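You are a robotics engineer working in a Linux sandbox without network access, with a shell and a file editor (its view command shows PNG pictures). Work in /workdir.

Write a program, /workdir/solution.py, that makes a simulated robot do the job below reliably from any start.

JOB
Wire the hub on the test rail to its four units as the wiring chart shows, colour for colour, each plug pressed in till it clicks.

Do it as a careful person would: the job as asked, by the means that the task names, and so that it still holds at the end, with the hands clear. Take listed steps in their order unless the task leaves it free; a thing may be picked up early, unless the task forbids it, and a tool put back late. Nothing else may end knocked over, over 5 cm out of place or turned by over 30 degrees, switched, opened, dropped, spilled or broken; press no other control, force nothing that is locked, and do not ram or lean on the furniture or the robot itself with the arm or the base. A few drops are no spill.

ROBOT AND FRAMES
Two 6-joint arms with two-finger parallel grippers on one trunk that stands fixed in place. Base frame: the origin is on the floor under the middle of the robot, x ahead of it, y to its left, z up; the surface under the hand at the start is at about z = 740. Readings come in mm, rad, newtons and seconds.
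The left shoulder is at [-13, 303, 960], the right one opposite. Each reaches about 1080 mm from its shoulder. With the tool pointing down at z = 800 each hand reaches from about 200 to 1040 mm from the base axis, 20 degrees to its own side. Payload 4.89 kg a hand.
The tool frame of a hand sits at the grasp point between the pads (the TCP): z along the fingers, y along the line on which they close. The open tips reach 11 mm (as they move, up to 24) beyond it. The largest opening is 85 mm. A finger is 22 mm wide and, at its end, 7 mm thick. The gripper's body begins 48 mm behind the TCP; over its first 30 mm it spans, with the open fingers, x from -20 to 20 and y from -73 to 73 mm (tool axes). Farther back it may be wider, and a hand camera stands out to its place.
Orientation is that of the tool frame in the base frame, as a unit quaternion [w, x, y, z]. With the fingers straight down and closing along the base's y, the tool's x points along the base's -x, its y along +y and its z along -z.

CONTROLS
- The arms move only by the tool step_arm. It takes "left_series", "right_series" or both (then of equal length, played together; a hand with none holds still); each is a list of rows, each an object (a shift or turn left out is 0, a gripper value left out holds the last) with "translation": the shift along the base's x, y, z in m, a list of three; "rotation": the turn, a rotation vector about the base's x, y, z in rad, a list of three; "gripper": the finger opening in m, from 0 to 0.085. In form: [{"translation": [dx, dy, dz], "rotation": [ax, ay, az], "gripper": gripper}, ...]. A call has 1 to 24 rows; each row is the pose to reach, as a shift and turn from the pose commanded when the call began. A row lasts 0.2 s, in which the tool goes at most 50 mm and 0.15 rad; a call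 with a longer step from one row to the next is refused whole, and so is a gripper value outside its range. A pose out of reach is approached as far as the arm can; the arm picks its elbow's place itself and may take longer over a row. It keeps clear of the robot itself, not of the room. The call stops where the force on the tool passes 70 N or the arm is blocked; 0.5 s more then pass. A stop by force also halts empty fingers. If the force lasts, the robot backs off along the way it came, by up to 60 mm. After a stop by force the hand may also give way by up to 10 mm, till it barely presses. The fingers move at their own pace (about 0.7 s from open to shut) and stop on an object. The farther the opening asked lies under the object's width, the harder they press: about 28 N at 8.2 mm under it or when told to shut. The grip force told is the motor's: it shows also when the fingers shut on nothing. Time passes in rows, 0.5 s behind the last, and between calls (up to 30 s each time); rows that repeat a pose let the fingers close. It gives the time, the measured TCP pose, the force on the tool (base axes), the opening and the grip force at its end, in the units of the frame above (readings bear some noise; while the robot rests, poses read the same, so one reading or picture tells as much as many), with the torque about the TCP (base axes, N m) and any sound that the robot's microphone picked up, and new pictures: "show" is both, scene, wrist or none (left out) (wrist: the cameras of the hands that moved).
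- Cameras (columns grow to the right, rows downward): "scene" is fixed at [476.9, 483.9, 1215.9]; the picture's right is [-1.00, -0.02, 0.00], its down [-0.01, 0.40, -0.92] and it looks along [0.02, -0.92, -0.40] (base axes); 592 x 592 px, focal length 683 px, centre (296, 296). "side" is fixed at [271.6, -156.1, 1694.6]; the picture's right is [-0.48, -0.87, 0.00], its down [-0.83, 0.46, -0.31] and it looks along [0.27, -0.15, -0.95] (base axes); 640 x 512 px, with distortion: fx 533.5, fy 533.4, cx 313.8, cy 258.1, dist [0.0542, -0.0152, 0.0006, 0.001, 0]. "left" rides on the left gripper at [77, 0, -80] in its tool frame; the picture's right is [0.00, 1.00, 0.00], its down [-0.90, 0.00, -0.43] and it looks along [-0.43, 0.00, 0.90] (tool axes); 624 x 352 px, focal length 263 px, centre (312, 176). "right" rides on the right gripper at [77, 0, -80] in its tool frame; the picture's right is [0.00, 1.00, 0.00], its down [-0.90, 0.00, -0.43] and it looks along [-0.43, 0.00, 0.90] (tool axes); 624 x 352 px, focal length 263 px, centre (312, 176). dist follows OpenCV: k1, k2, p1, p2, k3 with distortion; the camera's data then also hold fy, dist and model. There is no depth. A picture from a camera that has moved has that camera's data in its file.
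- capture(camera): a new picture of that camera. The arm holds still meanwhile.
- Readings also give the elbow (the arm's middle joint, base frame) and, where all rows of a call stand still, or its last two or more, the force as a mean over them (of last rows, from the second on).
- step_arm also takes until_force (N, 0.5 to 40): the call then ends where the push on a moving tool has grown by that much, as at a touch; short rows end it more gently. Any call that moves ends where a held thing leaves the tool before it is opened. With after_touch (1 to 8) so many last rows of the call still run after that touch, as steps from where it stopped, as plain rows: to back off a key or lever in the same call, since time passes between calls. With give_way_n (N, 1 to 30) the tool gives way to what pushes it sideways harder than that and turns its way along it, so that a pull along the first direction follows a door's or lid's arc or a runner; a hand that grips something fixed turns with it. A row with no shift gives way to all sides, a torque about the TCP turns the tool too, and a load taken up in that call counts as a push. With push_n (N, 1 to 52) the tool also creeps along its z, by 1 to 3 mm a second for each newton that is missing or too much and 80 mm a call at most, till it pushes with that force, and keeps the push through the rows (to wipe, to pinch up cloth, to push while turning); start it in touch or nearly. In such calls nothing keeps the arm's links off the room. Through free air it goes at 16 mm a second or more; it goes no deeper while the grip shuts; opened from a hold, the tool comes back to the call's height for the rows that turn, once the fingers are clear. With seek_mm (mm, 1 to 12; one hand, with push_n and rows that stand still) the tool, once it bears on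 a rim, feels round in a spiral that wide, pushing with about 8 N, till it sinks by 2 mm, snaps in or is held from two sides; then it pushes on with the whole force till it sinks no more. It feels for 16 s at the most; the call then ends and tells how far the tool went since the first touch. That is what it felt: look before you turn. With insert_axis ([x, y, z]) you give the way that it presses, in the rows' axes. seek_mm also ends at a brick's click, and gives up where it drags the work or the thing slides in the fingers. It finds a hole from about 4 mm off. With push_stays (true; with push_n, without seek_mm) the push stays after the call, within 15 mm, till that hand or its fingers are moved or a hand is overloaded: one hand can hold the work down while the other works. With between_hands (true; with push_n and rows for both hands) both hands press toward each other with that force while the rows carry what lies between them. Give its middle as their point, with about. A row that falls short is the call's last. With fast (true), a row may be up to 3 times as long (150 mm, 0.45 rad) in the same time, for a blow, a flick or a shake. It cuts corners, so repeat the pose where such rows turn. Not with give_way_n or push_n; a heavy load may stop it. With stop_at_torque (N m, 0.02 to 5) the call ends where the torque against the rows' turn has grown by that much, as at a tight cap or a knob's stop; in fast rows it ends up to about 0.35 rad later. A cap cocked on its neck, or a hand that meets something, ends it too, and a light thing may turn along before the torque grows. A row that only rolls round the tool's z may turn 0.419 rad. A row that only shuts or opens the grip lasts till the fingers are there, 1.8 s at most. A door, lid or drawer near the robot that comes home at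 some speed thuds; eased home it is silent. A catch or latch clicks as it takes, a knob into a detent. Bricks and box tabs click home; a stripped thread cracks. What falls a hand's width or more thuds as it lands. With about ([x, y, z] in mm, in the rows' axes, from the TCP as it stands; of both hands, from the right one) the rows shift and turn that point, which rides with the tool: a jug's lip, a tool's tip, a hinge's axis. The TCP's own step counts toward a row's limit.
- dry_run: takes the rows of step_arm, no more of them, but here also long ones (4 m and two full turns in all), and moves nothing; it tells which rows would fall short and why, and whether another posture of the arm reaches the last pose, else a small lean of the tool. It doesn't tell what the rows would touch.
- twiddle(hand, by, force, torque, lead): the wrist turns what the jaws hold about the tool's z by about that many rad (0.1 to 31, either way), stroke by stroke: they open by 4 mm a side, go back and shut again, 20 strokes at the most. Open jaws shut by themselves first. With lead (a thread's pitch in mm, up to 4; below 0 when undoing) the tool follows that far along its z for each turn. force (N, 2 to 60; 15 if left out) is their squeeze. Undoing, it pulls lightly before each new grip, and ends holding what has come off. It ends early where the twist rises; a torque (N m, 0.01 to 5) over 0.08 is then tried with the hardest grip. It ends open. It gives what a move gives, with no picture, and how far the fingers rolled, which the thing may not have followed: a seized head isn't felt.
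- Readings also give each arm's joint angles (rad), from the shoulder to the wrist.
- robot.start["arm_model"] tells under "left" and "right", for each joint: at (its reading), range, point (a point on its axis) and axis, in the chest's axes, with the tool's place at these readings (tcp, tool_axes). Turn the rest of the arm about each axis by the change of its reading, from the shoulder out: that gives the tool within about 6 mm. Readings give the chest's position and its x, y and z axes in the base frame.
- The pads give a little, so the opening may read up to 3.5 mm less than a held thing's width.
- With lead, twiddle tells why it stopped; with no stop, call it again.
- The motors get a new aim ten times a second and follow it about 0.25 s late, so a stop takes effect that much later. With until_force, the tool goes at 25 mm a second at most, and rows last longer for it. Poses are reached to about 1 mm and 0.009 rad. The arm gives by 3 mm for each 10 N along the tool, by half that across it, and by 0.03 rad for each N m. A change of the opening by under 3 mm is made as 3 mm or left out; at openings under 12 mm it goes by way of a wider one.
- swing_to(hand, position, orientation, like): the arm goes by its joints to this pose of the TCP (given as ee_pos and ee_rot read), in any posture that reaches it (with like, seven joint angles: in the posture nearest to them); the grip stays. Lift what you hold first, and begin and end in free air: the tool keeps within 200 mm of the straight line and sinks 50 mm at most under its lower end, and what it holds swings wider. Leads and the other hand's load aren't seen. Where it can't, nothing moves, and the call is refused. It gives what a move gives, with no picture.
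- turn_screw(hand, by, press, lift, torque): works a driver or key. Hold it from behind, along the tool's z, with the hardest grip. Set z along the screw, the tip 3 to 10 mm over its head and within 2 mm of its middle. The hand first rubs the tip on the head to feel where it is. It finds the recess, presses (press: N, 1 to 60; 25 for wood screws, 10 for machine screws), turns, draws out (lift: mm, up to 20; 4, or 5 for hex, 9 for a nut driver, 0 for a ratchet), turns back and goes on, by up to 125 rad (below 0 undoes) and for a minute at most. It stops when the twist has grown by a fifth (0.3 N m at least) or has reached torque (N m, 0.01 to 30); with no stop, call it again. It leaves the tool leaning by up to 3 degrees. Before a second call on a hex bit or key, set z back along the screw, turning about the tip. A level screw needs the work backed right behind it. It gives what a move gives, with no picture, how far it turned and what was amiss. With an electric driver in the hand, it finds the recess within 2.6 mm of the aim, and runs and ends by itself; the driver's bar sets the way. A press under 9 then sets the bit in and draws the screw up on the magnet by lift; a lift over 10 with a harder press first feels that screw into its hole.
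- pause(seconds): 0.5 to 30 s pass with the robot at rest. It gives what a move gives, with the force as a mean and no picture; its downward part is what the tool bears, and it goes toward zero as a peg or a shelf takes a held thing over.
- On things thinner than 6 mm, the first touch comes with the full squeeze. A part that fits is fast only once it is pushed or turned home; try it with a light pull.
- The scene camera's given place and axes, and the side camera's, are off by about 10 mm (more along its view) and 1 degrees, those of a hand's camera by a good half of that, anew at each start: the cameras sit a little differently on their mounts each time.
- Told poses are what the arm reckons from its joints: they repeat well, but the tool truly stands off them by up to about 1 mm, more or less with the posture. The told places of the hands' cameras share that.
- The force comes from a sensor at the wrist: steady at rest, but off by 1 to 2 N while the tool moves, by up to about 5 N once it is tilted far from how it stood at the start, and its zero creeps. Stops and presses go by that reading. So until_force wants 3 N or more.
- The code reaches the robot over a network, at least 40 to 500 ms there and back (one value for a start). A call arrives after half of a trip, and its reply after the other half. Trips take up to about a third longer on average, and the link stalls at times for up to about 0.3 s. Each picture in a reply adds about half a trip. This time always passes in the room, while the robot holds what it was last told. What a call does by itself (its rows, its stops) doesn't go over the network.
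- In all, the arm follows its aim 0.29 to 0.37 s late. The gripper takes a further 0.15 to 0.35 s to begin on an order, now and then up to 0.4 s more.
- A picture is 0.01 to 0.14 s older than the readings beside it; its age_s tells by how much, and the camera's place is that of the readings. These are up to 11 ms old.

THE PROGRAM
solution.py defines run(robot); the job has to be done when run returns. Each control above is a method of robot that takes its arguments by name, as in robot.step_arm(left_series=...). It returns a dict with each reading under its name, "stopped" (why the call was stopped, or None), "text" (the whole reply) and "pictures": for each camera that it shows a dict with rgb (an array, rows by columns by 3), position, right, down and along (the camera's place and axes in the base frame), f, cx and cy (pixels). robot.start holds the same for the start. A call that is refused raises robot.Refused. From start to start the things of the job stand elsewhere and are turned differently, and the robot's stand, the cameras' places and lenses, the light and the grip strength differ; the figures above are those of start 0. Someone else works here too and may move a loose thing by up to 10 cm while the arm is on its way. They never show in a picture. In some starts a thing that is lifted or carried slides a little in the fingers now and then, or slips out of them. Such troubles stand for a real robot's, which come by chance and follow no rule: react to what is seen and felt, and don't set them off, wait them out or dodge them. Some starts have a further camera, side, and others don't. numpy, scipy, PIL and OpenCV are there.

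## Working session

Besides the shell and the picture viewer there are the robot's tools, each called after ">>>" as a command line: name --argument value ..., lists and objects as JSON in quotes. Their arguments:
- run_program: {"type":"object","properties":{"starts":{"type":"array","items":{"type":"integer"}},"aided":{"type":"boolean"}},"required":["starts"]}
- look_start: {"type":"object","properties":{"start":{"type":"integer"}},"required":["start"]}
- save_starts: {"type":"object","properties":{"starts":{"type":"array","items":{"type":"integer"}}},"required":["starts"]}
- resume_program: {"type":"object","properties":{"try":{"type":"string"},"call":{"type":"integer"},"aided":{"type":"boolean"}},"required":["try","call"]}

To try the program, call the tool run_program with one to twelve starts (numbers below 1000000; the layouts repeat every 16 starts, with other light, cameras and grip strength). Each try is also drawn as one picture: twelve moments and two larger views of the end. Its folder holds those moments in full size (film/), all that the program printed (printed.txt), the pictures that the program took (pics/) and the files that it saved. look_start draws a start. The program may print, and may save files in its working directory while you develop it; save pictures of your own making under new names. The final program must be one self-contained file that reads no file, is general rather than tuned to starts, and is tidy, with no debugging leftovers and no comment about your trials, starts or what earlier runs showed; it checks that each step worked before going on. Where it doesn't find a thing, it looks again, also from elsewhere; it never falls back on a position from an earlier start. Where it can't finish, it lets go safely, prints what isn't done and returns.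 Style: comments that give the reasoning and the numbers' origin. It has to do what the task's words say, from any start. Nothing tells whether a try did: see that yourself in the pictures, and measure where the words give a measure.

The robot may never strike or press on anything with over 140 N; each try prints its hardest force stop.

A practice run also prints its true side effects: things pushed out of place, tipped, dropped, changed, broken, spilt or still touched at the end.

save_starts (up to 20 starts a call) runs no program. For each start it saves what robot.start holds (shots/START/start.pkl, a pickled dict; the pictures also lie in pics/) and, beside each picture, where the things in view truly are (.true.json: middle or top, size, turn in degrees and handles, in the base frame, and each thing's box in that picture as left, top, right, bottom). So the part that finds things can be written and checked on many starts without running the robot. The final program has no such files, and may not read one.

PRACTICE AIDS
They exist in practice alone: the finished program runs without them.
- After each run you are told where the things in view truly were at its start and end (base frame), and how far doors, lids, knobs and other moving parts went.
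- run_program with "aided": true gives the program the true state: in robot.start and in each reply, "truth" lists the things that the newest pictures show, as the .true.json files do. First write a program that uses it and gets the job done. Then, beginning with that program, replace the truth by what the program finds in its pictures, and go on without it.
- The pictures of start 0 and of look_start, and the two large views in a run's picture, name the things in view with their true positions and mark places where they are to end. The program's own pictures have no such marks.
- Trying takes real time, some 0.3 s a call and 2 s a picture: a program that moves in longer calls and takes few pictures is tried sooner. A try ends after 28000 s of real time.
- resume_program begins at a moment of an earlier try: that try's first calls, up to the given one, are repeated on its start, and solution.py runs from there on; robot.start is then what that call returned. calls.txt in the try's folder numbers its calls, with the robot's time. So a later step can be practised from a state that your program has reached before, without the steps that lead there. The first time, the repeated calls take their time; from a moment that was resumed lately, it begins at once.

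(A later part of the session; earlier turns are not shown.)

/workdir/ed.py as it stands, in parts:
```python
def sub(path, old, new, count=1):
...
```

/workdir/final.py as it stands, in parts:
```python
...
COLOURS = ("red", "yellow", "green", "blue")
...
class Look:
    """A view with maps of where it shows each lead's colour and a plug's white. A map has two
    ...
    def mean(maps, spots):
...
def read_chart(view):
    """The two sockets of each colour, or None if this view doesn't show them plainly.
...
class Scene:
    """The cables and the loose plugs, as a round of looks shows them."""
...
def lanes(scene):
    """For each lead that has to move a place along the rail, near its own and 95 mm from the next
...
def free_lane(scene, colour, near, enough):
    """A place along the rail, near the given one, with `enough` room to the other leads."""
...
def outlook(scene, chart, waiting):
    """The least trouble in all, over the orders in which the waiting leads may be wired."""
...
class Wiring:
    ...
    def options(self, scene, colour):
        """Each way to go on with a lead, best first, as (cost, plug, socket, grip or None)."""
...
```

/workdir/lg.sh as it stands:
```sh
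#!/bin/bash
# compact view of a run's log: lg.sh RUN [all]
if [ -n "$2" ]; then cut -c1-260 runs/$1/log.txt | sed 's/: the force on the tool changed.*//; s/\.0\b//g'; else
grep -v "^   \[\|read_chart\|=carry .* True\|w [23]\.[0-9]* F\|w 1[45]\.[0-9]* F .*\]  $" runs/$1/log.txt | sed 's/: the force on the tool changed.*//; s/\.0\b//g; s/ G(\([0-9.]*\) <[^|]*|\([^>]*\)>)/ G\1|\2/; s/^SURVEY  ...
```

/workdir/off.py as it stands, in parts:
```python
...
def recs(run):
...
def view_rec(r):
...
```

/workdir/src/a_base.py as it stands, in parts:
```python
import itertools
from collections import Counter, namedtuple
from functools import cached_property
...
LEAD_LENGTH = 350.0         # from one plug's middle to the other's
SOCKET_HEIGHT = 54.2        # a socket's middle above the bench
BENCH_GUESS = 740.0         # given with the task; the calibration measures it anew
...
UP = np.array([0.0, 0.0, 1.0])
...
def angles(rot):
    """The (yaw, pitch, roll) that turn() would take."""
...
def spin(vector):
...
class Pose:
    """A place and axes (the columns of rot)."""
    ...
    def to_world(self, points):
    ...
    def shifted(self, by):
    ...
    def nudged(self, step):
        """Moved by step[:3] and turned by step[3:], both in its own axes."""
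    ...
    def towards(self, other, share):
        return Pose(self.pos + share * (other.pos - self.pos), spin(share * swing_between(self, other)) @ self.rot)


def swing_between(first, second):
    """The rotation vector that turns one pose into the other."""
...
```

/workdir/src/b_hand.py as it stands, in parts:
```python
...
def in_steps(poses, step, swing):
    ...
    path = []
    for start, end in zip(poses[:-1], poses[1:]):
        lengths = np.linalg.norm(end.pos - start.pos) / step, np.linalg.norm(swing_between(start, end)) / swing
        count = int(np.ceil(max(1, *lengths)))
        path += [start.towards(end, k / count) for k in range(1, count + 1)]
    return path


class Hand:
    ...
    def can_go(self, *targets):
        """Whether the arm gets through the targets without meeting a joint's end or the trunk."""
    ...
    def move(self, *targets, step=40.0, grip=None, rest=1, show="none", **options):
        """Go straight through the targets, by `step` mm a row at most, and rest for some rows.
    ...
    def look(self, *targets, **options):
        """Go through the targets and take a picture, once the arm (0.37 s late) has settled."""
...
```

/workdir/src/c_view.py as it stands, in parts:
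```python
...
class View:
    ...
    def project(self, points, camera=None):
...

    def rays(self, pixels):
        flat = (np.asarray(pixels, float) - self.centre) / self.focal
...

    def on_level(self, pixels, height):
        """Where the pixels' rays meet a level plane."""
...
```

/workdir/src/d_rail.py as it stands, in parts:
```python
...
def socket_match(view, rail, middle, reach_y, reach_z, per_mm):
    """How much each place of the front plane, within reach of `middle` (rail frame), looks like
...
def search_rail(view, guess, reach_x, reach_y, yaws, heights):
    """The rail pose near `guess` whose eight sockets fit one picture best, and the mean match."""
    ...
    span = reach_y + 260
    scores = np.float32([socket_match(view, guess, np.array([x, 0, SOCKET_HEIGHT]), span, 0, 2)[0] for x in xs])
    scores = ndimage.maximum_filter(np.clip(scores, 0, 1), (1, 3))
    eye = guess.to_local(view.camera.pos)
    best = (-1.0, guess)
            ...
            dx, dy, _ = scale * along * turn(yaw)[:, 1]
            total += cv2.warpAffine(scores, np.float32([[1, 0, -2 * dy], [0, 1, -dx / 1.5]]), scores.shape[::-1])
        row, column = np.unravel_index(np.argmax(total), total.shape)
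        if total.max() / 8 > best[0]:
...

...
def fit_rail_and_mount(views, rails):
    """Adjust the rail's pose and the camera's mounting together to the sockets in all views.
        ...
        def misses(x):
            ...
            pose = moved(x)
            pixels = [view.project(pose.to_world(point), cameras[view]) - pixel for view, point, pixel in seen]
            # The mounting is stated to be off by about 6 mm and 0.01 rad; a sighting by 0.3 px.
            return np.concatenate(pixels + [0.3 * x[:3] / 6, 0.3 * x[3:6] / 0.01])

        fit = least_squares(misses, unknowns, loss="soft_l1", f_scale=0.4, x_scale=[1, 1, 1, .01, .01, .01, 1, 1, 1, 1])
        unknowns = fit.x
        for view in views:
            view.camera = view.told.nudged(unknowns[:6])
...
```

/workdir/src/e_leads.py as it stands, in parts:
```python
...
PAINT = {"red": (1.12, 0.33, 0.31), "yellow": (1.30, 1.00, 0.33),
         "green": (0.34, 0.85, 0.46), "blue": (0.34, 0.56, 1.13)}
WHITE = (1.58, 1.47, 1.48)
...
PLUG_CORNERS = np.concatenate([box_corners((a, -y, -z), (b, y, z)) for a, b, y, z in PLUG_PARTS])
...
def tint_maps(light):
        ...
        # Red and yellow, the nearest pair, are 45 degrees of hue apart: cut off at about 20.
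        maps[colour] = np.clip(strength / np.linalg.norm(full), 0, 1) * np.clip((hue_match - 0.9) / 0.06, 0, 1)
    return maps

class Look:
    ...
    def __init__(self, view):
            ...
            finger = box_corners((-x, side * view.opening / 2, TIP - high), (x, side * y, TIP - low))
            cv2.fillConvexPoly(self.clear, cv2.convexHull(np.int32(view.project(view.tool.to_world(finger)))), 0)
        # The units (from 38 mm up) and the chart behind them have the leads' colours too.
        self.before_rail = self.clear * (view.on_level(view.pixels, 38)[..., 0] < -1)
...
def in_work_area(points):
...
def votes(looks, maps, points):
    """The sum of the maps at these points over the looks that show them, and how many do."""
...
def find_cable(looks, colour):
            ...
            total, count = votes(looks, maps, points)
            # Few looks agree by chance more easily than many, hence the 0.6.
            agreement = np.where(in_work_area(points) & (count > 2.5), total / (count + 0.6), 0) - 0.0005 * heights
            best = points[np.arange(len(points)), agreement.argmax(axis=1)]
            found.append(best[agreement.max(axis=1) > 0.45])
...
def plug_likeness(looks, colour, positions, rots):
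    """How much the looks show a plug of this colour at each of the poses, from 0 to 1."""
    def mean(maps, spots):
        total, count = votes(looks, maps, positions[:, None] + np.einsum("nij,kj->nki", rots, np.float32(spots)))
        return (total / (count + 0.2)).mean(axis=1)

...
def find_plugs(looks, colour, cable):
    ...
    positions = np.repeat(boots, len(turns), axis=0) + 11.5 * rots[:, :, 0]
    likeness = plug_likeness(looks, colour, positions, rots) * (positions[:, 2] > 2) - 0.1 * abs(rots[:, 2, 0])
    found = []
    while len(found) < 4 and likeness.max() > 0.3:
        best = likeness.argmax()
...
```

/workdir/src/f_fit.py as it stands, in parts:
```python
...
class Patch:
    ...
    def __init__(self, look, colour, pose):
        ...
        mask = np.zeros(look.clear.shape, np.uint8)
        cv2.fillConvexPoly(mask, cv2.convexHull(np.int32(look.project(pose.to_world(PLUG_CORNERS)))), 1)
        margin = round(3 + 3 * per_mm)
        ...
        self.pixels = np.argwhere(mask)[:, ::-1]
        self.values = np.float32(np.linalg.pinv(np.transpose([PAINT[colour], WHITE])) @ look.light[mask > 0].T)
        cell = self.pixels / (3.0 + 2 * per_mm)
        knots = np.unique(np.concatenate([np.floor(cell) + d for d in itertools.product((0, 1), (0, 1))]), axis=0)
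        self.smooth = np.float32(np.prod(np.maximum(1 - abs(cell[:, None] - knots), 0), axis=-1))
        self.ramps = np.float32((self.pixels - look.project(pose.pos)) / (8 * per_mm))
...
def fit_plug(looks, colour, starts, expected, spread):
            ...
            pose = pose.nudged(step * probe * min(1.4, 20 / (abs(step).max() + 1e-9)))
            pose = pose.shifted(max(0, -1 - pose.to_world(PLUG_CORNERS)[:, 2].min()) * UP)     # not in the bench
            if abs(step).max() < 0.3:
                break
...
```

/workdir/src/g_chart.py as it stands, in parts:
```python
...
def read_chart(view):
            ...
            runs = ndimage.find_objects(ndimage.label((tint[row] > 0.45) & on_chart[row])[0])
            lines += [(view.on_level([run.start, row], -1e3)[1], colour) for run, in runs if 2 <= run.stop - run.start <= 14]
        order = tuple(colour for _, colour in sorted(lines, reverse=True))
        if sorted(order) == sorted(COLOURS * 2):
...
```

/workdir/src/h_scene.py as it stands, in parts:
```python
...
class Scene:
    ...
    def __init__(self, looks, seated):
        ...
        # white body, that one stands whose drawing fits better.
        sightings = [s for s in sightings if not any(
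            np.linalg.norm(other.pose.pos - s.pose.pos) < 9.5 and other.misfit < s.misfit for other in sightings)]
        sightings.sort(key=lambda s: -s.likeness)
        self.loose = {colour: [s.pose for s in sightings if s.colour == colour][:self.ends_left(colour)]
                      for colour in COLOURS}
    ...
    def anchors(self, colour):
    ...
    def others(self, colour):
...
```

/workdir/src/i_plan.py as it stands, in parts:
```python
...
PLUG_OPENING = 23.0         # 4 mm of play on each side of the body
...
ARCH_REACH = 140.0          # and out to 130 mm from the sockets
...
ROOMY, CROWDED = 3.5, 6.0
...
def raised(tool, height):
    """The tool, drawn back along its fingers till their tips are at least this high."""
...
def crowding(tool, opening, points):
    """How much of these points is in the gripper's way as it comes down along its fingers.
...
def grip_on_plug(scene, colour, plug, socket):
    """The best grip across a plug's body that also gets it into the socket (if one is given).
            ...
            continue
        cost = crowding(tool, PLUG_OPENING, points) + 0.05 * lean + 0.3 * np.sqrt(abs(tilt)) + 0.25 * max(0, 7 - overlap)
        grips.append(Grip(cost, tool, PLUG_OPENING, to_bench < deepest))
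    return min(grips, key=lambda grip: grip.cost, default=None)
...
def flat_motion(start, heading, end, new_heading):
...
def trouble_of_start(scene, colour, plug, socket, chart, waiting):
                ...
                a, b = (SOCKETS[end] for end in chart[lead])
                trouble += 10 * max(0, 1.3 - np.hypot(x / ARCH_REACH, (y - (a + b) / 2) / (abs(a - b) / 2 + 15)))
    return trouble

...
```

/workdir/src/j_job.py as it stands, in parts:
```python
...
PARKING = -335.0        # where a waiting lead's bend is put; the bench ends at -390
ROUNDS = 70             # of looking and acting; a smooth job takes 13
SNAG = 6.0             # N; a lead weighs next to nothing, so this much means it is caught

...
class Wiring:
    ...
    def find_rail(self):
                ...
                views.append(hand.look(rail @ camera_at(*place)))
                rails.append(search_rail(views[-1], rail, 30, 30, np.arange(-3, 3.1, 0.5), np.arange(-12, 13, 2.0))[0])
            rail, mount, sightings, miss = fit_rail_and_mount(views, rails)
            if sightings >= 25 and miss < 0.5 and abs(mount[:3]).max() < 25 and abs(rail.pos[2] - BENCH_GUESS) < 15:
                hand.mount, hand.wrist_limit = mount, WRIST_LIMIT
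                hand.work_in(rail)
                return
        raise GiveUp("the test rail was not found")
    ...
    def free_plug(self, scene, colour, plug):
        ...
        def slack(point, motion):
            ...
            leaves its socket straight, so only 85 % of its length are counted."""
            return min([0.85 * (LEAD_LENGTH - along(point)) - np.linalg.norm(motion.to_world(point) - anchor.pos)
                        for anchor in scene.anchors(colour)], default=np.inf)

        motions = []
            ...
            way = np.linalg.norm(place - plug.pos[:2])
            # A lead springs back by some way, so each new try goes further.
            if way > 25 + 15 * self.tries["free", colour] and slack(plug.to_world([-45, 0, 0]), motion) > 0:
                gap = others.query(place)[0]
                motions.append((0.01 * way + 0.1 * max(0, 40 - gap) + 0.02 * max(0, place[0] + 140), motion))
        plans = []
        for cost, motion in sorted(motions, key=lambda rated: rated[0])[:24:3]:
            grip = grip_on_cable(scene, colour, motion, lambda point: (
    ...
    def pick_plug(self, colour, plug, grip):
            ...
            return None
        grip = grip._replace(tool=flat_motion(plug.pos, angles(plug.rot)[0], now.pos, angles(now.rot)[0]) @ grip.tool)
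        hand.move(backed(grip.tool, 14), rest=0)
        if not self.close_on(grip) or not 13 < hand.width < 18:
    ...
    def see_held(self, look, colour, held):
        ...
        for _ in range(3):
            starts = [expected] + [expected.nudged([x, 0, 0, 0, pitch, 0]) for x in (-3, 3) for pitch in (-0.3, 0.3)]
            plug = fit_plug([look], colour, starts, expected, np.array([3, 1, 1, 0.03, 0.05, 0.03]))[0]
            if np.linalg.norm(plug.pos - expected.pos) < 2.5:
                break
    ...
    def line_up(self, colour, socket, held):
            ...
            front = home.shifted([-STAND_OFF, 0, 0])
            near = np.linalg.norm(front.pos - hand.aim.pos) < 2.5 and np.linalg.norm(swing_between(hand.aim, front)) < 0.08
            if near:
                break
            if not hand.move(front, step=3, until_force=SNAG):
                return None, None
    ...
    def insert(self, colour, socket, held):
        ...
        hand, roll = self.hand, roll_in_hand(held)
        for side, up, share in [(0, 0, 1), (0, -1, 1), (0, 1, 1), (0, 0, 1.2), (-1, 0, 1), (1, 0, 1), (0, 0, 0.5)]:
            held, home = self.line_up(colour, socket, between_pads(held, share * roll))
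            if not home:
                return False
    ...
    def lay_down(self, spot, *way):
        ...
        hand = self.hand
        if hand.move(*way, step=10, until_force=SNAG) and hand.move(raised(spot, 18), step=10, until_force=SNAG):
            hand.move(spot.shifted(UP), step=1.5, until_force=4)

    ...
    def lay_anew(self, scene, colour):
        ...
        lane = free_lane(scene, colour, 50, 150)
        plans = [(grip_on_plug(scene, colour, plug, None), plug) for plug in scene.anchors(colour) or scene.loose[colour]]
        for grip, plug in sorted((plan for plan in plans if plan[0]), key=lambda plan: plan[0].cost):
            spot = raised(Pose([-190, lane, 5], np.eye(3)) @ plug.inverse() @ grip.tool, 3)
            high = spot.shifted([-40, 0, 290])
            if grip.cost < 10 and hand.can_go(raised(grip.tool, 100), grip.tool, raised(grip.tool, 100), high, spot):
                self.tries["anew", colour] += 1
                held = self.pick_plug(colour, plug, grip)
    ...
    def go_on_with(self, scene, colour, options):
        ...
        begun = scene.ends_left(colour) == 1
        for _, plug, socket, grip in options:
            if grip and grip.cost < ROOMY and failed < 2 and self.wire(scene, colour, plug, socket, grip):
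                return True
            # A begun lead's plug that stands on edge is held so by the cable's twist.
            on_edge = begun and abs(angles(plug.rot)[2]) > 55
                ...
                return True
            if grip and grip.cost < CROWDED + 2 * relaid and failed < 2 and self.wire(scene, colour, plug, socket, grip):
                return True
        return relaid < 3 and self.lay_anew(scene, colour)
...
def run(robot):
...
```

```bash
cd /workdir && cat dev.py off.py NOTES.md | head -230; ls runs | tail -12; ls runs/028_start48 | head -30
```

```text
# ======================= DEV ONLY =======================
import pickle as _pk, time as _tm, traceback as _tb
_LOG = open('log.txt', 'w')
_REC = []
ROUNDS = 36
def _fmt(x):
    if isinstance(x, Pose): return '<%s|%s>' % (','.join('%.1f' % v for v in x.pos), ','.join('%.0f' % v for v in angles(x.rot if x.rot[2, 2] > -0.3 else x.rot @ TOOL_DOWN)))
    if isinstance(x, Grip): return 'G(%.1f %s)' % (x.cost, _fmt(x.tool))
    if isinstance(x, (tuple, list)): return '[' + ' '.join(_fmt(v) for v in x) + ']'
    if isinstance(x, np.ndarray): return str(np.round(x, 1).tolist())
    if isinstance(x, (float, np.floating)): return '%.2f' % x
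    if isinstance(x, (Scene, Look, View)): return ''
    return str(x)
def _log(*a):
    _LOG.write(' '.join(_fmt(v) for v in a) + '\n'); _LOG.flush()
_G = [0]; _N = [0]; _FEED = None
_move = Hand.move
def _dmove(self, *t, **k):
    if not hasattr(self.robot, '_wrapped'):
        f = self.robot.step_arm
        def g(**kw):
            _N[0] += 1
            r = f(**kw)
            _G[0] = max(_G[0], r.get('right_gripper_force', 0))
            bad = [k for k in r if 'leant' in k]
            if bad: _log('  !!', _N[0], bad); print('LEANT', bad)
            return r
        self.robot.step_arm = g; self.robot._wrapped = 1
    ok = _move(self, *t, **k)
    r = self.reply
    if k.get('rest') == 3 and _FEED is not None: _FEED.append((self.pose.pos, self.force))
    elif (not ok and (k.get('step') != 0.8 or np.linalg.norm(t[-1].pos - self.aim.pos) > 5.5)) or r.get('heard') or k.get('rest') == 7:
        _log('    call', _N[0], 't', r['time_s'], self.pose, 'w', self.width, 'F', self.force, (r['stopped'] or ('' if ok else 'SHORT'))[:70].replace('stopped in row', '').replace('(right hand)', ''), r.get('heard') or '')
    return ok
Hand.move = _dmove
def _wrap(name):
    f = getattr(Wiring, name)
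    def g(self, *a):
        _log(' >' + name, _N[0], *a)
        out = f(self, *a)
        if out is not None and out is not True: _log(' <' + name, out)
        return out
    setattr(Wiring, name, g)
for _n in ('free_plug', 'wire', 'lay_anew', 'lay_down'): _wrap(_n)
_over = Wiring.go_over
def _dover(self, grip, d):
    if d == 12: _log(' >drag', _N[0], grip)
    return _over(self, grip, d)
Wiring.go_over = _dover
_can = Hand.can_go
def _dcan(self, *t):
    out = _can(self, *t); _N[0] += 1
    if not out: _log('  =cannot', _N[0], t)
    return out
Hand.can_go = _dcan
def _wrapout(name):
    f = getattr(Wiring, name)
    def g(self, *a):
        out = f(self, *a)
        _log('  =' + name, _N[0], out)
        return out
    setattr(Wiring, name, g)
for _n in ('line_up', 'carry', 'pick_plug'): _wrapout(_n)
_press = Wiring.press_home
def _dpress(self, home):
    global _FEED
    _FEED = []
    out = _press(self, home)
    z = _FEED[0][1]
    _log('  =press', _N[0], 'CLICK' if out else 'miss', ' '.join('%.1f:%.0f' % (p[0] - home.pos[0], z[0] - f[0]) for p, f in _FEED if z[0] - f[0] > 2), 'yz', (_FEED[-1][0] - home.pos)[1:], (_FEED[-1][1] - z)[1:], 'w', self.hand.width)
    _FEED = None
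    return out
Wiring.press_home = _dpress
def _wrapfn(name, show):
    f = globals()[name]
    def g(*a):
        out = f(*a)
        _log('   ', name, show(out))
        return out
    globals()[name] = g
_wrapfn('fit_rail_and_mount', lambda o: (o[0], o[1][:3], o[1][3:] * 1000, o[2], o[3])); _wrapfn('read_chart', lambda o: o)
_spot = spot_socket
def spot_socket(view, rail, name, reach):
    out = _spot(view, rail, name, reach)
    if reach == 2.5 and (out is None or abs(out - socket_point(name)).max() > 0.8): _log('    spot', None if out is None else out - socket_point(name))
    return out
_look = Hand.look
def _dlook(self, *t, **k):
    v = _look(self, *t, **k)
    p = dict(self.reply['pictures']['right']); p['rgb'] = cv2.imencode('.png', np.asarray(p['rgb']))[1]
    v.number = len(_REC)
    _REC.append((_N[0], p, (self.frame.pos, self.frame.rot), self.mount, (self.pose.pos, self.pose.rot), self.width, self.reply.get('truth')))
    return v
Hand.look = _dlook
_HOME = []
_survey = Wiring.survey
def _dsurvey(self):
    t = _tm.process_time()
    before = dict(self.seated); first = len(_REC); _HOME.clear()
    s = _survey(self)
    _log('SURVEY call', _N[0], 'looks', first, 't', self.hand.reply['time_s'], 'cpu %.0f' % (_tm.process_time() - t), 'seated', len(s.seated),
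         'LOST' if len(before) > len(s.seated) else '', '')
    _log('  ', *[(c[0], s.loose[c]) for c in COLOURS if s.ends_left(c)])
    return s
Wiring.survey = _dsurvey
_run = run
def run(robot):
    t = _tm.time()
    try:
        _run(robot)
    except Exception:
        _log(_tb.format_exc()); print(_tb.format_exc()[-600:])
    import resource
    _log('END real', _tm.time() - t, 'MB', resource.getrusage(0).ru_maxrss // 1024, 'grip', _G)
    _pk.dump(_REC, open('rec.pkl', 'wb'))
import pickle, time, glob
for f in sorted(glob.glob('/workdir/src/[a-p]_*.py')): exec(compile(open(f).read(), f, 'exec'))
def view_of(r, rail, mount):
    w,x,y,z=r['right_ee_rot']
    tool=rail.inverse()@Pose(r['right_ee_pos'],Rotation.from_quat([x,y,z,w]).as_matrix())
    return View(r['pictures']['right'],rail,mount,tool,r['right_grip_width'])
def load(s):
    log,p,r,m=pickle.load(open(f'runs/010_start{s}/out2.pkl','rb'))
    rail=Pose(p,r)
    return log,rail,m
def truth(log,rail):
    T={}
    for l in log:
        for t in l.get('truth',[]):
            if 'lead plug' in t['name']: T[(t['name'].split()[0],tuple(t['centre']))]=(t['name'].split()[0],rail.to_local(t['centre']),t['yaw']+90,t['tilt'],t['foot_top_z'])
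    return list(T.values())
def recs(run):
    out=[]
    for n,p,fr,mount,tool,w,tr in pickle.load(open(f'/workdir/runs/{run}/rec.pkl','rb')):
        out.append((n,p,Pose(*fr),mount,Pose(*tool),w,tr))
    return out
def view_rec(r):
    p=dict(r[1]); p['rgb']=cv2.imdecode(p['rgb'],1)
    return View(p,r[2],r[3],r[4],r[5])
def overlay(v,plug,scale=8,half=42):
    c=v.project(plug.to_world([2,0,0])).astype(int); x0,y0=c-half
    im=cv2.resize(np.uint8(v.rgb[y0:y0+2*half,x0:x0+2*half]),None,fx=scale,fy=scale,interpolation=cv2.INTER_CUBIC)
    for a,b,y,z in PLUG_PARTS[1:]:
        P=((v.project(plug.to_world(box_corners((a,-y,-z),(b,y,z))))-[x0,y0]+0.5)*scale).astype(int)
        for i,j in [(1,3),(3,7),(7,5),(5,1),(0,1),(2,3),(0,2)]: cv2.line(im,tuple(P[i].tolist()),tuple(P[j].tolist()),(255,0,255),1)
    return im[...,::-1]
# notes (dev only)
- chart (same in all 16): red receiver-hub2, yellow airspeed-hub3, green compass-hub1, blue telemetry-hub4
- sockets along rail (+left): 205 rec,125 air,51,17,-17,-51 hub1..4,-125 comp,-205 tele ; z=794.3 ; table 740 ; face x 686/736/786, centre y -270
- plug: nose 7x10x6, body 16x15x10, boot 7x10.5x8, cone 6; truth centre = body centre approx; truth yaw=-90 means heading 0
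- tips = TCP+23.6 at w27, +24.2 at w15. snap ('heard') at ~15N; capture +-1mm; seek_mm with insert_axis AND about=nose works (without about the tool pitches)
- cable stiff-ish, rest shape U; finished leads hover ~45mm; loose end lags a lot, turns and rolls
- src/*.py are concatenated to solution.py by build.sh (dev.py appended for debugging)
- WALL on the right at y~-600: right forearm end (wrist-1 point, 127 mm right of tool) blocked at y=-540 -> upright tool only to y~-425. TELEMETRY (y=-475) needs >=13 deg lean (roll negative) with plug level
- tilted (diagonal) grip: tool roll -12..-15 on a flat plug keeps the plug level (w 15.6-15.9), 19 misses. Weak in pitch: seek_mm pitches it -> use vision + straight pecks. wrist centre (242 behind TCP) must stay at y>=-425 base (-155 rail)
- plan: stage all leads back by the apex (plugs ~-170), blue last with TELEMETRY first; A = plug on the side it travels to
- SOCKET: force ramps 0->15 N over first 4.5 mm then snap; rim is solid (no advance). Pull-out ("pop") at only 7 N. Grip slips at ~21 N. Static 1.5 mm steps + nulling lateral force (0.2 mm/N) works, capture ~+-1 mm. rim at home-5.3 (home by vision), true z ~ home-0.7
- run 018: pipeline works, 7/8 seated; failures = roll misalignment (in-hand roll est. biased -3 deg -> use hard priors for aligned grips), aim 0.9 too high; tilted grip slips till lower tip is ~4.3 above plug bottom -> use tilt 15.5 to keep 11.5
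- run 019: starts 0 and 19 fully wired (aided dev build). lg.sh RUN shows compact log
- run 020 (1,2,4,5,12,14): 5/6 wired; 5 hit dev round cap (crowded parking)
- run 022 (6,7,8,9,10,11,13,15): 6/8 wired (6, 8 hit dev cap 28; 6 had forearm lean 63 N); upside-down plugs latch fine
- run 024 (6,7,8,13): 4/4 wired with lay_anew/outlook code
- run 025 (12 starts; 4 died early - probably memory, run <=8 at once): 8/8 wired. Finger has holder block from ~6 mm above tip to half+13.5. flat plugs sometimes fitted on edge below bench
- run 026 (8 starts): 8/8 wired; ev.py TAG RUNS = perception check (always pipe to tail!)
026_start42
026_start43
026_start44
026_start46
027_start36
028_start48
028_start49
028_start50
028_start51
028_start52
028_start53
028_start55
calls.txt
film
film.png
log.txt
pics
printed.txt
rec.pkl
solution.py
```

```bash
cd /workdir && awk 'length>110 {print FILENAME": "FNR": "length}' src/[a-p]_*.py; cat sm.py; cat ed.py; cat fl.sh
```

```text
src/a_base.py: 79: 115
src/b_hand.py: 11: 111
src/d_rail.py: 43: 112
src/d_rail.py: 53: 113
src/d_rail.py: 95: 111
src/d_rail.py: 99: 120
src/e_leads.py: 50: 111
src/e_leads.py: 64: 113
src/e_leads.py: 113: 115
src/e_leads.py: 134: 113
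src/e_leads.py: 157: 111
src/f_fit.py: 51: 111
src/f_fit.py: 53: 114
src/f_fit.py: 100: 113
src/g_chart.py: 24: 125
src/h_scene.py: 64: 114
src/i_plan.py: 141: 121
src/i_plan.py: 270: 113
src/j_job.py: 60: 119
src/j_job.py: 62: 116
src/j_job.py: 164: 113
src/j_job.py: 194: 118
src/j_job.py: 204: 117
src/j_job.py: 252: 123
src/j_job.py: 283: 115
src/j_job.py: 295: 113
src/j_job.py: 329: 122
src/j_job.py: 333: 117
src/j_job.py: 371: 121
# one line a run: the sequence of actions
import sys,glob,re
for d in sorted(sum((glob.glob(f'/workdir/runs/{a}_start*') for a in sys.argv[1:]),[])):
    out=[];last=None
    try: L=open(d+'/log.txt').read().split('\n')
    except: continue
    for l in L:
        if l.startswith('SURVEY') and 'LOST' in l: out.append('LOST')
        elif l.startswith(' >free_plug'): out.append('free:'+l.split()[2][0]); last='free'
        elif l.startswith(' >drag'):
            if last!='free': out.append('d')
            last=None
        elif l.startswith(' >wire'):
            m=re.search(r'\d+ +(\w+) <.*?> (\w+ ?\d?) G\(([\d.]+)',l); out.append('%s>%s%s'%(m[1][0],m[2][:1]+m[2].strip()[-1] if 'HUB' in m[2] else m[2][:3],'(%s)'%m[3] if float(m[3])>2.5 else ''))
        elif '=press' in l:
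            f=max([int(x.split(':')[1]) for x in l.split() if ':' in x and x[0] in '-0123456789']+[0])
            out[-1]+=('!' if 'CLICK' in l else 'x')+(str(f) if f>16 and 'CLICK' in l else '')
        elif '=carry' in l and 'False' in l: out[-1]+='[carry]'
        elif '=line_up' in l and 'None' in l: out[-1]+='[line]'
        elif '=pick_plug' in l and 'None' in l: out[-1]+='[pick]'
        elif l.startswith(' >topple'): out.append('topple')
        elif l.startswith(' >') and not l.startswith(' >put_back') and not l.startswith(' >lay_down'): out.append(l.split()[0][1:])
        elif 'pop' in l.split()[-1:] or 'thud' in l: out.append(l.split()[-1].upper())
        elif '=cannot' in l: out[-1]+='[cannot]'
        elif l.startswith(' <') and 'False' in l: out[-1]+='~'
        elif 'SHORT' in l: out.append('SHORT')
        elif '!!' in l: out.append('LEANT')
        elif 'Traceback' in l: out.append('CRASH')
    print(d.split('/')[-1],' '.join(out),L[-2][9:13] if len(L)>1 else '')
def sub(path, old, new, count=1):
    s=open(path).read()
    assert s.count(old)>=1, (path, old[:60])
    open(path,'w').write(s.replace(old,new,count))
def between(path, start, end, new):
    s=open(path).read()
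    i=s.index(start); j=s.index(end,i) if end else len(s)
    open(path,'w').write(s[:i]+new+s[j:])
#!/bin/bash
./lg.sh $1 all | grep -v "=carry .* True\|<free_plug\|w [23]\.[0-9]* F .*\]  $\|=line_up .*<\|=pick_plug .*<\|w 1[45]\.[0-9]* F .*\]  $\|fit_rail\|read_chart" | sed -E 's/([0-9])\.[0-9]+([,|> ])/\1\2/g; s/ yz .*//; s/^SURVEY call [0-9]+ looks ([0-9]+) .*seated ([0-9]) (LOST)?.*/L\1 n\2 \3/; s/CLICK.*/CLICK/; s/\|(-?[0-9]+),-?0,-?0>/|\1>/g' | sed -E ':a;N;$!ba;s/(L[0-9]+ n[0-9] (LOST)?)\n +/\1 /g' | cut -c1-230
```

```bash
cd /workdir && cat > tidy1.py <<'EOF'
from ed import *
sub('src/a_base.py','import itertools\n','''"""Wire the hub on the test rail to its four units, as the chart behind the rail shows.

The right arm does the job with its hand camera. It first finds the rail by its eight sockets,
which also calibrates the camera, and reads the chart. Then it works in rounds: look the bench
over, do one thing, look again. That one thing is to draw a lead out of the way by its cable, or
to take a plug, line it up before its socket and press it in till the latch clicks. Every round
sees anew which plugs are home, so whatever has slipped, moved or come out is simply done again.
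"""
import itertools
''')
sub('src/a_base.py','''        return Pose(self.pos + share * (other.pos - self.pos), spin(share * swing_between(self, other)) @ self.rot)
''','''        turned = spin(share * swing_between(self, other)) @ self.rot
        return Pose(self.pos + share * (other.pos - self.pos), turned)
''')
sub('src/b_hand.py','''        lengths = np.linalg.norm(end.pos - start.pos) / step, np.linalg.norm(swing_between(start, end)) / swing
        count = int(np.ceil(max(1, *lengths)))
''','''        way, angle = np.linalg.norm(end.pos - start.pos), np.linalg.norm(swing_between(start, end))
        count = int(np.ceil(max(1, way / step, angle / swing)))
''')
sub('src/d_rail.py','''    scores = np.float32([socket_match(view, guess, np.array([x, 0, SOCKET_HEIGHT]), span, 0, 2)[0] for x in xs])
    scores = ndimage.maximum_filter(np.clip(scores, 0, 1), (1, 3))
''','''    scores = [socket_match(view, guess, np.array([x, 0, SOCKET_HEIGHT]), span, 0, 2)[0] for x in xs]
    scores = ndimage.maximum_filter(np.clip(np.float32(scores), 0, 1), (1, 3))
''')
sub('src/d_rail.py','''            total += cv2.warpAffine(scores, np.float32([[1, 0, -2 * dy], [0, 1, -dx / 1.5]]), scores.shape[::-1])
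''','''            shift = np.float32([[1, 0, -2 * dy], [0, 1, -dx / 1.5]])
            total += cv2.warpAffine(scores, shift, scores.shape[::-1])
''')
sub('src/d_rail.py','''            pixels = [view.project(pose.to_world(point), cameras[view]) - pixel for view, point, pixel in seen]
''','''            pixels = [view.project(pose.to_world(point), cameras[view]) - pixel
                      for view, point, pixel in seen]
''')
sub('src/d_rail.py','''        fit = least_squares(misses, unknowns, loss="soft_l1", f_scale=0.4, x_scale=[1, 1, 1, .01, .01, .01, 1, 1, 1, 1])
''','''        fit = least_squares(misses, unknowns, loss="soft_l1", f_scale=0.4,
                            x_scale=[1, 1, 1, 0.01, 0.01, 0.01, 1, 1, 1, 1])
''')
sub('src/e_leads.py','''        maps[colour] = np.clip(strength / np.linalg.norm(full), 0, 1) * np.clip((hue_match - 0.9) / 0.06, 0, 1)
''','''        right_hue = np.clip((hue_match - 0.9) / 0.06, 0, 1)
        maps[colour] = np.clip(strength / np.linalg.norm(full), 0, 1) * right_hue
''')
sub('src/e_leads.py','''            cv2.fillConvexPoly(self.clear, cv2.convexHull(np.int32(view.project(view.tool.to_world(finger)))), 0)
''','''            cv2.fillConvexPoly(self.clear, view.outline(view.tool.to_world(finger)), 0)
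''')
sub('src/c_view.py','''    def rays(self, pixels):''','''    def outline(self, corners):
        return cv2.convexHull(np.int32(self.project(corners)))

    def rays(self, pixels):''')
sub('src/f_fit.py','''cv2.fillConvexPoly(mask, cv2.convexHull(np.int32(look.project(pose.to_world(PLUG_CORNERS)))), 1)''','''cv2.fillConvexPoly(mask, look.view.outline(pose.to_world(PLUG_CORNERS)), 1)''')
sub('src/e_leads.py','''            # Few looks agree by chance more easily than many, hence the 0.6.
            agreement = np.where(in_work_area(points) & (count > 2.5), total / (count + 0.6), 0) - 0.0005 * heights
''','''            # Few looks agree by chance more easily than many, hence the 0.6. In a tie the lower
            # place wins, as cables sag.
            agreement = np.where(in_work_area(points) & (count > 2.5), total / (count + 0.6), 0)
            agreement = agreement - 0.0005 * heights
''')
sub('src/e_leads.py','''        total, count = votes(looks, maps, positions[:, None] + np.einsum("nij,kj->nki", rots, np.float32(spots)))
''','''        points = positions[:, None] + np.einsum("nij,kj->nki", rots, np.float32(spots))
        total, count = votes(looks, maps, points)
''')
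sub('src/e_leads.py','''    likeness = plug_likeness(looks, colour, positions, rots) * (positions[:, 2] > 2) - 0.1 * abs(rots[:, 2, 0])
''','''    likeness = plug_likeness(looks, colour, positions, rots) * (positions[:, 2] > 2)
    likeness = likeness - 0.1 * abs(rots[:, 2, 0])      # most plugs lie level
''')
sub('src/f_fit.py','''        self.values = np.float32(np.linalg.pinv(np.transpose([PAINT[colour], WHITE])) @ look.light[mask > 0].T)
''','''        unmix = np.linalg.pinv(np.transpose([PAINT[colour], WHITE]))
        self.values = np.float32(unmix @ look.light[mask > 0].T)
''')
sub('src/f_fit.py','''        knots = np.unique(np.concatenate([np.floor(cell) + d for d in itertools.product((0, 1), (0, 1))]), axis=0)
''','''        corners = [np.floor(cell) + corner for corner in itertools.product((0, 1), (0, 1))]
        knots = np.unique(np.concatenate(corners), axis=0)
''')
sub('src/f_fit.py','''            pose = pose.shifted(max(0, -1 - pose.to_world(PLUG_CORNERS)[:, 2].min()) * UP)     # not in the bench
''','''            in_bench = -1 - pose.to_world(PLUG_CORNERS)[:, 2].min()
            pose = pose.shifted(max(0, in_bench) * UP)
''')
sub('src/g_chart.py','''            lines += [(view.on_level([run.start, row], -1e3)[1], colour) for run, in runs if 2 <= run.stop - run.start <= 14]
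''','''            lines += [(view.on_level([line.start, row], -1e3)[1], colour)
                      for line, in runs if 2 <= line.stop - line.start <= 14]
''')
sub('src/h_scene.py','''        sightings = [s for s in sightings if not any(
            np.linalg.norm(other.pose.pos - s.pose.pos) < 9.5 and other.misfit < s.misfit for other in sightings)]
''','''        sightings = [s for s in sightings if not any(
            np.linalg.norm(other.pose.pos - s.pose.pos) < 9.5 and other.misfit < s.misfit
            for other in sightings)]
''')
sub('src/i_plan.py','''        cost = crowding(tool, PLUG_OPENING, points) + 0.05 * lean + 0.3 * np.sqrt(abs(tilt)) + 0.25 * max(0, 7 - overlap)
''','''        # Besides room, an upright and deep grip is better: the plug turns less in it.
        cost = crowding(tool, PLUG_OPENING, points)
        cost += 0.05 * lean + 0.3 * np.sqrt(abs(tilt)) + 0.25 * max(0, 7 - overlap)
''')
sub('src/i_plan.py','''                trouble += 10 * max(0, 1.3 - np.hypot(x / ARCH_REACH, (y - (a + b) / 2) / (abs(a - b) / 2 + 15)))
''','''                from_arch = np.hypot(x / ARCH_REACH, (y - (a + b) / 2) / (abs(a - b) / 2 + 15))
                trouble += 10 * max(0, 1.3 - from_arch)
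''')
sub('src/j_job.py','''                rails.append(search_rail(views[-1], rail, 30, 30, np.arange(-3, 3.1, 0.5), np.arange(-12, 13, 2.0))[0])
            rail, mount, sightings, miss = fit_rail_and_mount(views, rails)
            if sightings >= 25 and miss < 0.5 and abs(mount[:3]).max() < 25 and abs(rail.pos[2] - BENCH_GUESS) < 15:
''','''                rails.append(search_rail(views[-1], rail, 30, 30,
                                         np.arange(-3, 3.1, 0.5), np.arange(-12, 13, 2.0))[0])
            rail, mount, sightings, miss = fit_rail_and_mount(views, rails)
            plausible = abs(mount[:3]).max() < 25 and abs(rail.pos[2] - BENCH_GUESS) < 15
            if plausible and sightings >= 25 and miss < 0.5:
''')
sub('src/j_job.py','''            # A lead springs back by some way, so each new try goes further.
            if way > 25 + 15 * self.tries["free", colour] and slack(plug.to_world([-45, 0, 0]), motion) > 0:
                gap = others.query(place)[0]
                motions.append((0.01 * way + 0.1 * max(0, 40 - gap) + 0.02 * max(0, place[0] + 140), motion))
''','''            # A lead springs back by some way, so each new try goes further.
            if way > 25 + 15 * self.tries["free", colour] and slack(plug.to_world([-45, 0, 0]), motion) > 0:
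                gap = others.query(place)[0]
                cost = 0.01 * way + 0.1 * max(0, 40 - gap) + 0.02 * max(0, place[0] + ARCH_REACH)
                motions.append((cost, motion))
''')
sub('src/j_job.py','''            return min([0.85 * (LEAD_LENGTH - along(point)) - np.linalg.norm(motion.to_world(point) - anchor.pos)
                        for anchor in scene.anchors(colour)], default=np.inf)
''','''            length = 0.85 * (LEAD_LENGTH - along(point))
            return min([length - np.linalg.norm(motion.to_world(point) - anchor.pos)
                        for anchor in scene.anchors(colour)], default=np.inf)
''')
sub('src/j_job.py','''        grip = grip._replace(tool=flat_motion(plug.pos, angles(plug.rot)[0], now.pos, angles(now.rot)[0]) @ grip.tool)
''','''        correction = flat_motion(plug.pos, angles(plug.rot)[0], now.pos, angles(now.rot)[0])
        grip = grip._replace(tool=correction @ grip.tool)
''')
sub('src/j_job.py','''            starts = [expected] + [expected.nudged([x, 0, 0, 0, pitch, 0]) for x in (-3, 3) for pitch in (-0.3, 0.3)]
''','''            starts = [expected] + [expected.nudged([x, 0, 0, 0, pitch, 0])
                                   for x in (-3, 3) for pitch in (-0.3, 0.3)]
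''')
sub('src/j_job.py','''            near = np.linalg.norm(front.pos - hand.aim.pos) < 2.5 and np.linalg.norm(swing_between(hand.aim, front)) < 0.08
            if near:
                break
''','''            way, angle = front.pos - hand.aim.pos, swing_between(hand.aim, front)
            if np.linalg.norm(way) < 2.5 and np.linalg.norm(angle) < 0.08:
                break
''')
sub('src/j_job.py','''        for side, up, share in [(0, 0, 1), (0, -1, 1), (0, 1, 1), (0, 0, 1.2), (-1, 0, 1), (1, 0, 1), (0, 0, 0.5)]:
''','''        for side, up, share in [(0, 0, 1), (0, -1, 1), (0, 1, 1), (0, 0, 1.2),
                                (-1, 0, 1), (1, 0, 1), (0, 0, 0.5)]:
''')
sub('src/j_job.py','''        if hand.move(*way, step=10, until_force=SNAG) and hand.move(raised(spot, 18), step=10, until_force=SNAG):
''','''        if (hand.move(*way, step=10, until_force=SNAG)
                and hand.move(raised(spot, 18), step=10, until_force=SNAG)):
''')
sub('src/j_job.py','''        plans = [(grip_on_plug(scene, colour, plug, None), plug) for plug in scene.anchors(colour) or scene.loose[colour]]
''','''        plugs = scene.anchors(colour) or scene.loose[colour]
        plans = [(grip_on_plug(scene, colour, plug, None), plug) for plug in plugs]
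''')
sub('src/j_job.py','''            high = spot.shifted([-40, 0, 290])
            if grip.cost < 10 and hand.can_go(raised(grip.tool, 100), grip.tool, raised(grip.tool, 100), high, spot):
''','''            over, high = raised(grip.tool, 100), spot.shifted([-40, 0, 290])
            if grip.cost < 10 and hand.can_go(over, grip.tool, over, high, spot):
''')
sub('src/j_job.py','''        for _, plug, socket, grip in options:
            if grip and grip.cost < ROOMY and failed < 2 and self.wire(scene, colour, plug, socket, grip):
''','''        for _, plug, socket, grip in options:
            cost = grip.cost if grip and failed < 2 else np.inf
            if cost < ROOMY and self.wire(scene, colour, plug, socket, grip):
''')
sub('src/j_job.py','''            if grip and grip.cost < CROWDED + 2 * relaid and failed < 2 and self.wire(scene, colour, plug, socket, grip):
''','''            if cost < CROWDED + 2 * relaid and self.wire(scene, colour, plug, socket, grip):
''')
sub('src/j_job.py','''ROUNDS = 70             # of looking and acting; a smooth job takes 13
SNAG = 6.0             # N;''','''ROUNDS = 70             # of looking and acting; 4 leads to park and 8 plugs need 13 at least
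SNAG = 6.0              # N;''')
EOF
python tidy1.py; awk 'length>110 {print FILENAME": "FNR": "length": "$0}' src/[a-p]_*.py; ./build.sh final; wc -l solution.py; grep -n "#" solution.py | grep -i "run \|trial\|start \|earlier\|try " 
```

```text
1464 solution.py
1171:                start = hand.aim.shifted(6 * UP)    # clear of cables that lie in the way
1216:            # A lead springs back by some way, so each new try goes further.
1447:                # Nothing is left to try: start counting afresh.
1457:        # The right arm does the job; the left one may start in its way, and goes to its own side.
```

```bash
cd /workdir && cat > t40.py <<'EOF'
exec(open('off.py').read())
import traceback, warnings
R=recs('028_start48')
log=open('runs/028_start48/log.txt').read().split('\n')
firsts=[int(l.split()[4]) for l in log if l.startswith('SURVEY')]
rng=np.random.default_rng(0)
def variants(v,kind):
    if kind=='black': v.rgb[:]=0
    elif kind=='grey': v.rgb[:]=128
    elif kind=='noise': v.rgb[:]=rng.uniform(0,255,v.rgb.shape)
    elif kind=='mono': v.rgb[:]=v.rgb.mean(axis=2,keepdims=True)
    elif kind=='dim': v.rgb[:]=np.round(v.rgb*0.25)
    elif kind=='bright': v.rgb[:]=np.clip(v.rgb*1.6,0,255)
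    v.darkest=v.rgb.min(axis=2); return v
chart={'red':['RECEIVER','HUB 2'],'yellow':['AIRSPEED','HUB 3'],'green':['HUB 1','COMPASS'],'blue':['HUB 4','TELEMETRY']}
for kind in ['none','black','grey','noise','mono','dim','bright']:
    try:
        t=time.time()
        vs=[variants(view_rec(r),kind) for r in R[firsts[0]:firsts[0]+7]]
        s=Scene([Look(v) for v in vs],{})
        w=Wiring.__new__(Wiring); w.chart=chart; w.tries=Counter(); w.seated={}; w.lanes=lanes(s)
        opts={c:len(w.options(s,c)) for c in COLOURS}
        fl=[free_lane(s,c,50,150) for c in COLOURS]
        o=outlook(s,chart,s.waiting)
        v0=variants(view_rec(R[0]),kind)
        rail,m=search_rail(v0,Pose([740,-270,740],np.eye(3)),130,130,np.arange(-12,13,1.),np.arange(-15,16,3.))
        ch=read_chart(variants(view_rec(R[7]),kind))
        print(kind,{c:len(s.loose[c]) for c in COLOURS},opts,fl,round(o,1),round(float(m),2),bool(ch),round(time.time()-t))
    except Exception: print(kind,traceback.format_exc()[-700:])
EOF
python t40.py 2>&1 | tail -60
```

```text
/workdir/src/e_leads.py:71: RuntimeWarning: invalid value encountered in divide
  self.light = view.rgb / np.median(view.rgb[on_bench], axis=0).astype(np.float32)
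numpy/_core/fromnumeric.py:3860: RuntimeWarning: Mean of empty slice.
  return _methods._mean(a, axis=axis, dtype=dtype,
numpy/_core/_methods.py:136: RuntimeWarning: invalid value encountered in divide
  ret = um.true_divide(
none {'red': 2, 'yellow': 2, 'green': 2, 'blue': 2} {'red': 4, 'yellow': 4, 'green': 4, 'blue': 4} [np.float64(-60.0), np.float64(230.0), np.float64(-100.0), np.float64(90.0)] 0.0 0.72 True 7
black {'red': 0, 'yellow': 0, 'green': 0, 'blue': 0} {'red': 0, 'yellow': 0, 'green': 0, 'blue': 0} [np.float64(50.0), np.float64(50.0), np.float64(50.0), np.float64(50.0)] 0 0.0 False 2
grey {'red': 0, 'yellow': 0, 'green': 0, 'blue': 0} {'red': 0, 'yellow': 0, 'green': 0, 'blue': 0} [np.float64(50.0), np.float64(50.0), np.float64(50.0), np.float64(50.0)] 0 0.09 False 2
noise {'red': 0, 'yellow': 0, 'green': 0, 'blue': 0} {'red': 0, 'yellow': 0, 'green': 0, 'blue': 0} [np.float64(50.0), np.float64(50.0), np.float64(50.0), np.float64(50.0)] 0 0.15 False 2
mono {'red': 0, 'yellow': 0, 'green': 0, 'blue': 0} {'red': 0, 'yellow': 0, 'green': 0, 'blue': 0} [np.float64(50.0), np.float64(50.0), np.float64(50.0), np.float64(50.0)] 0 0.73 False 2
dim {'red': 2, 'yellow': 2, 'green': 2, 'blue': 2} {'red': 4, 'yellow': 4, 'green': 4, 'blue': 4} [np.float64(-60.0), np.float64(230.0), np.float64(-100.0), np.float64(90.0)] 0.0 0.66 True 6
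bright {'red': 2, 'yellow': 2, 'green': 2, 'blue': 2} {'red': 4, 'yellow': 4, 'green': 4, 'blue': 4} [np.float64(-60.0), np.float64(230.0), np.float64(-100.0), np.float64(90.0)] 0.0 0.72 True 7
```

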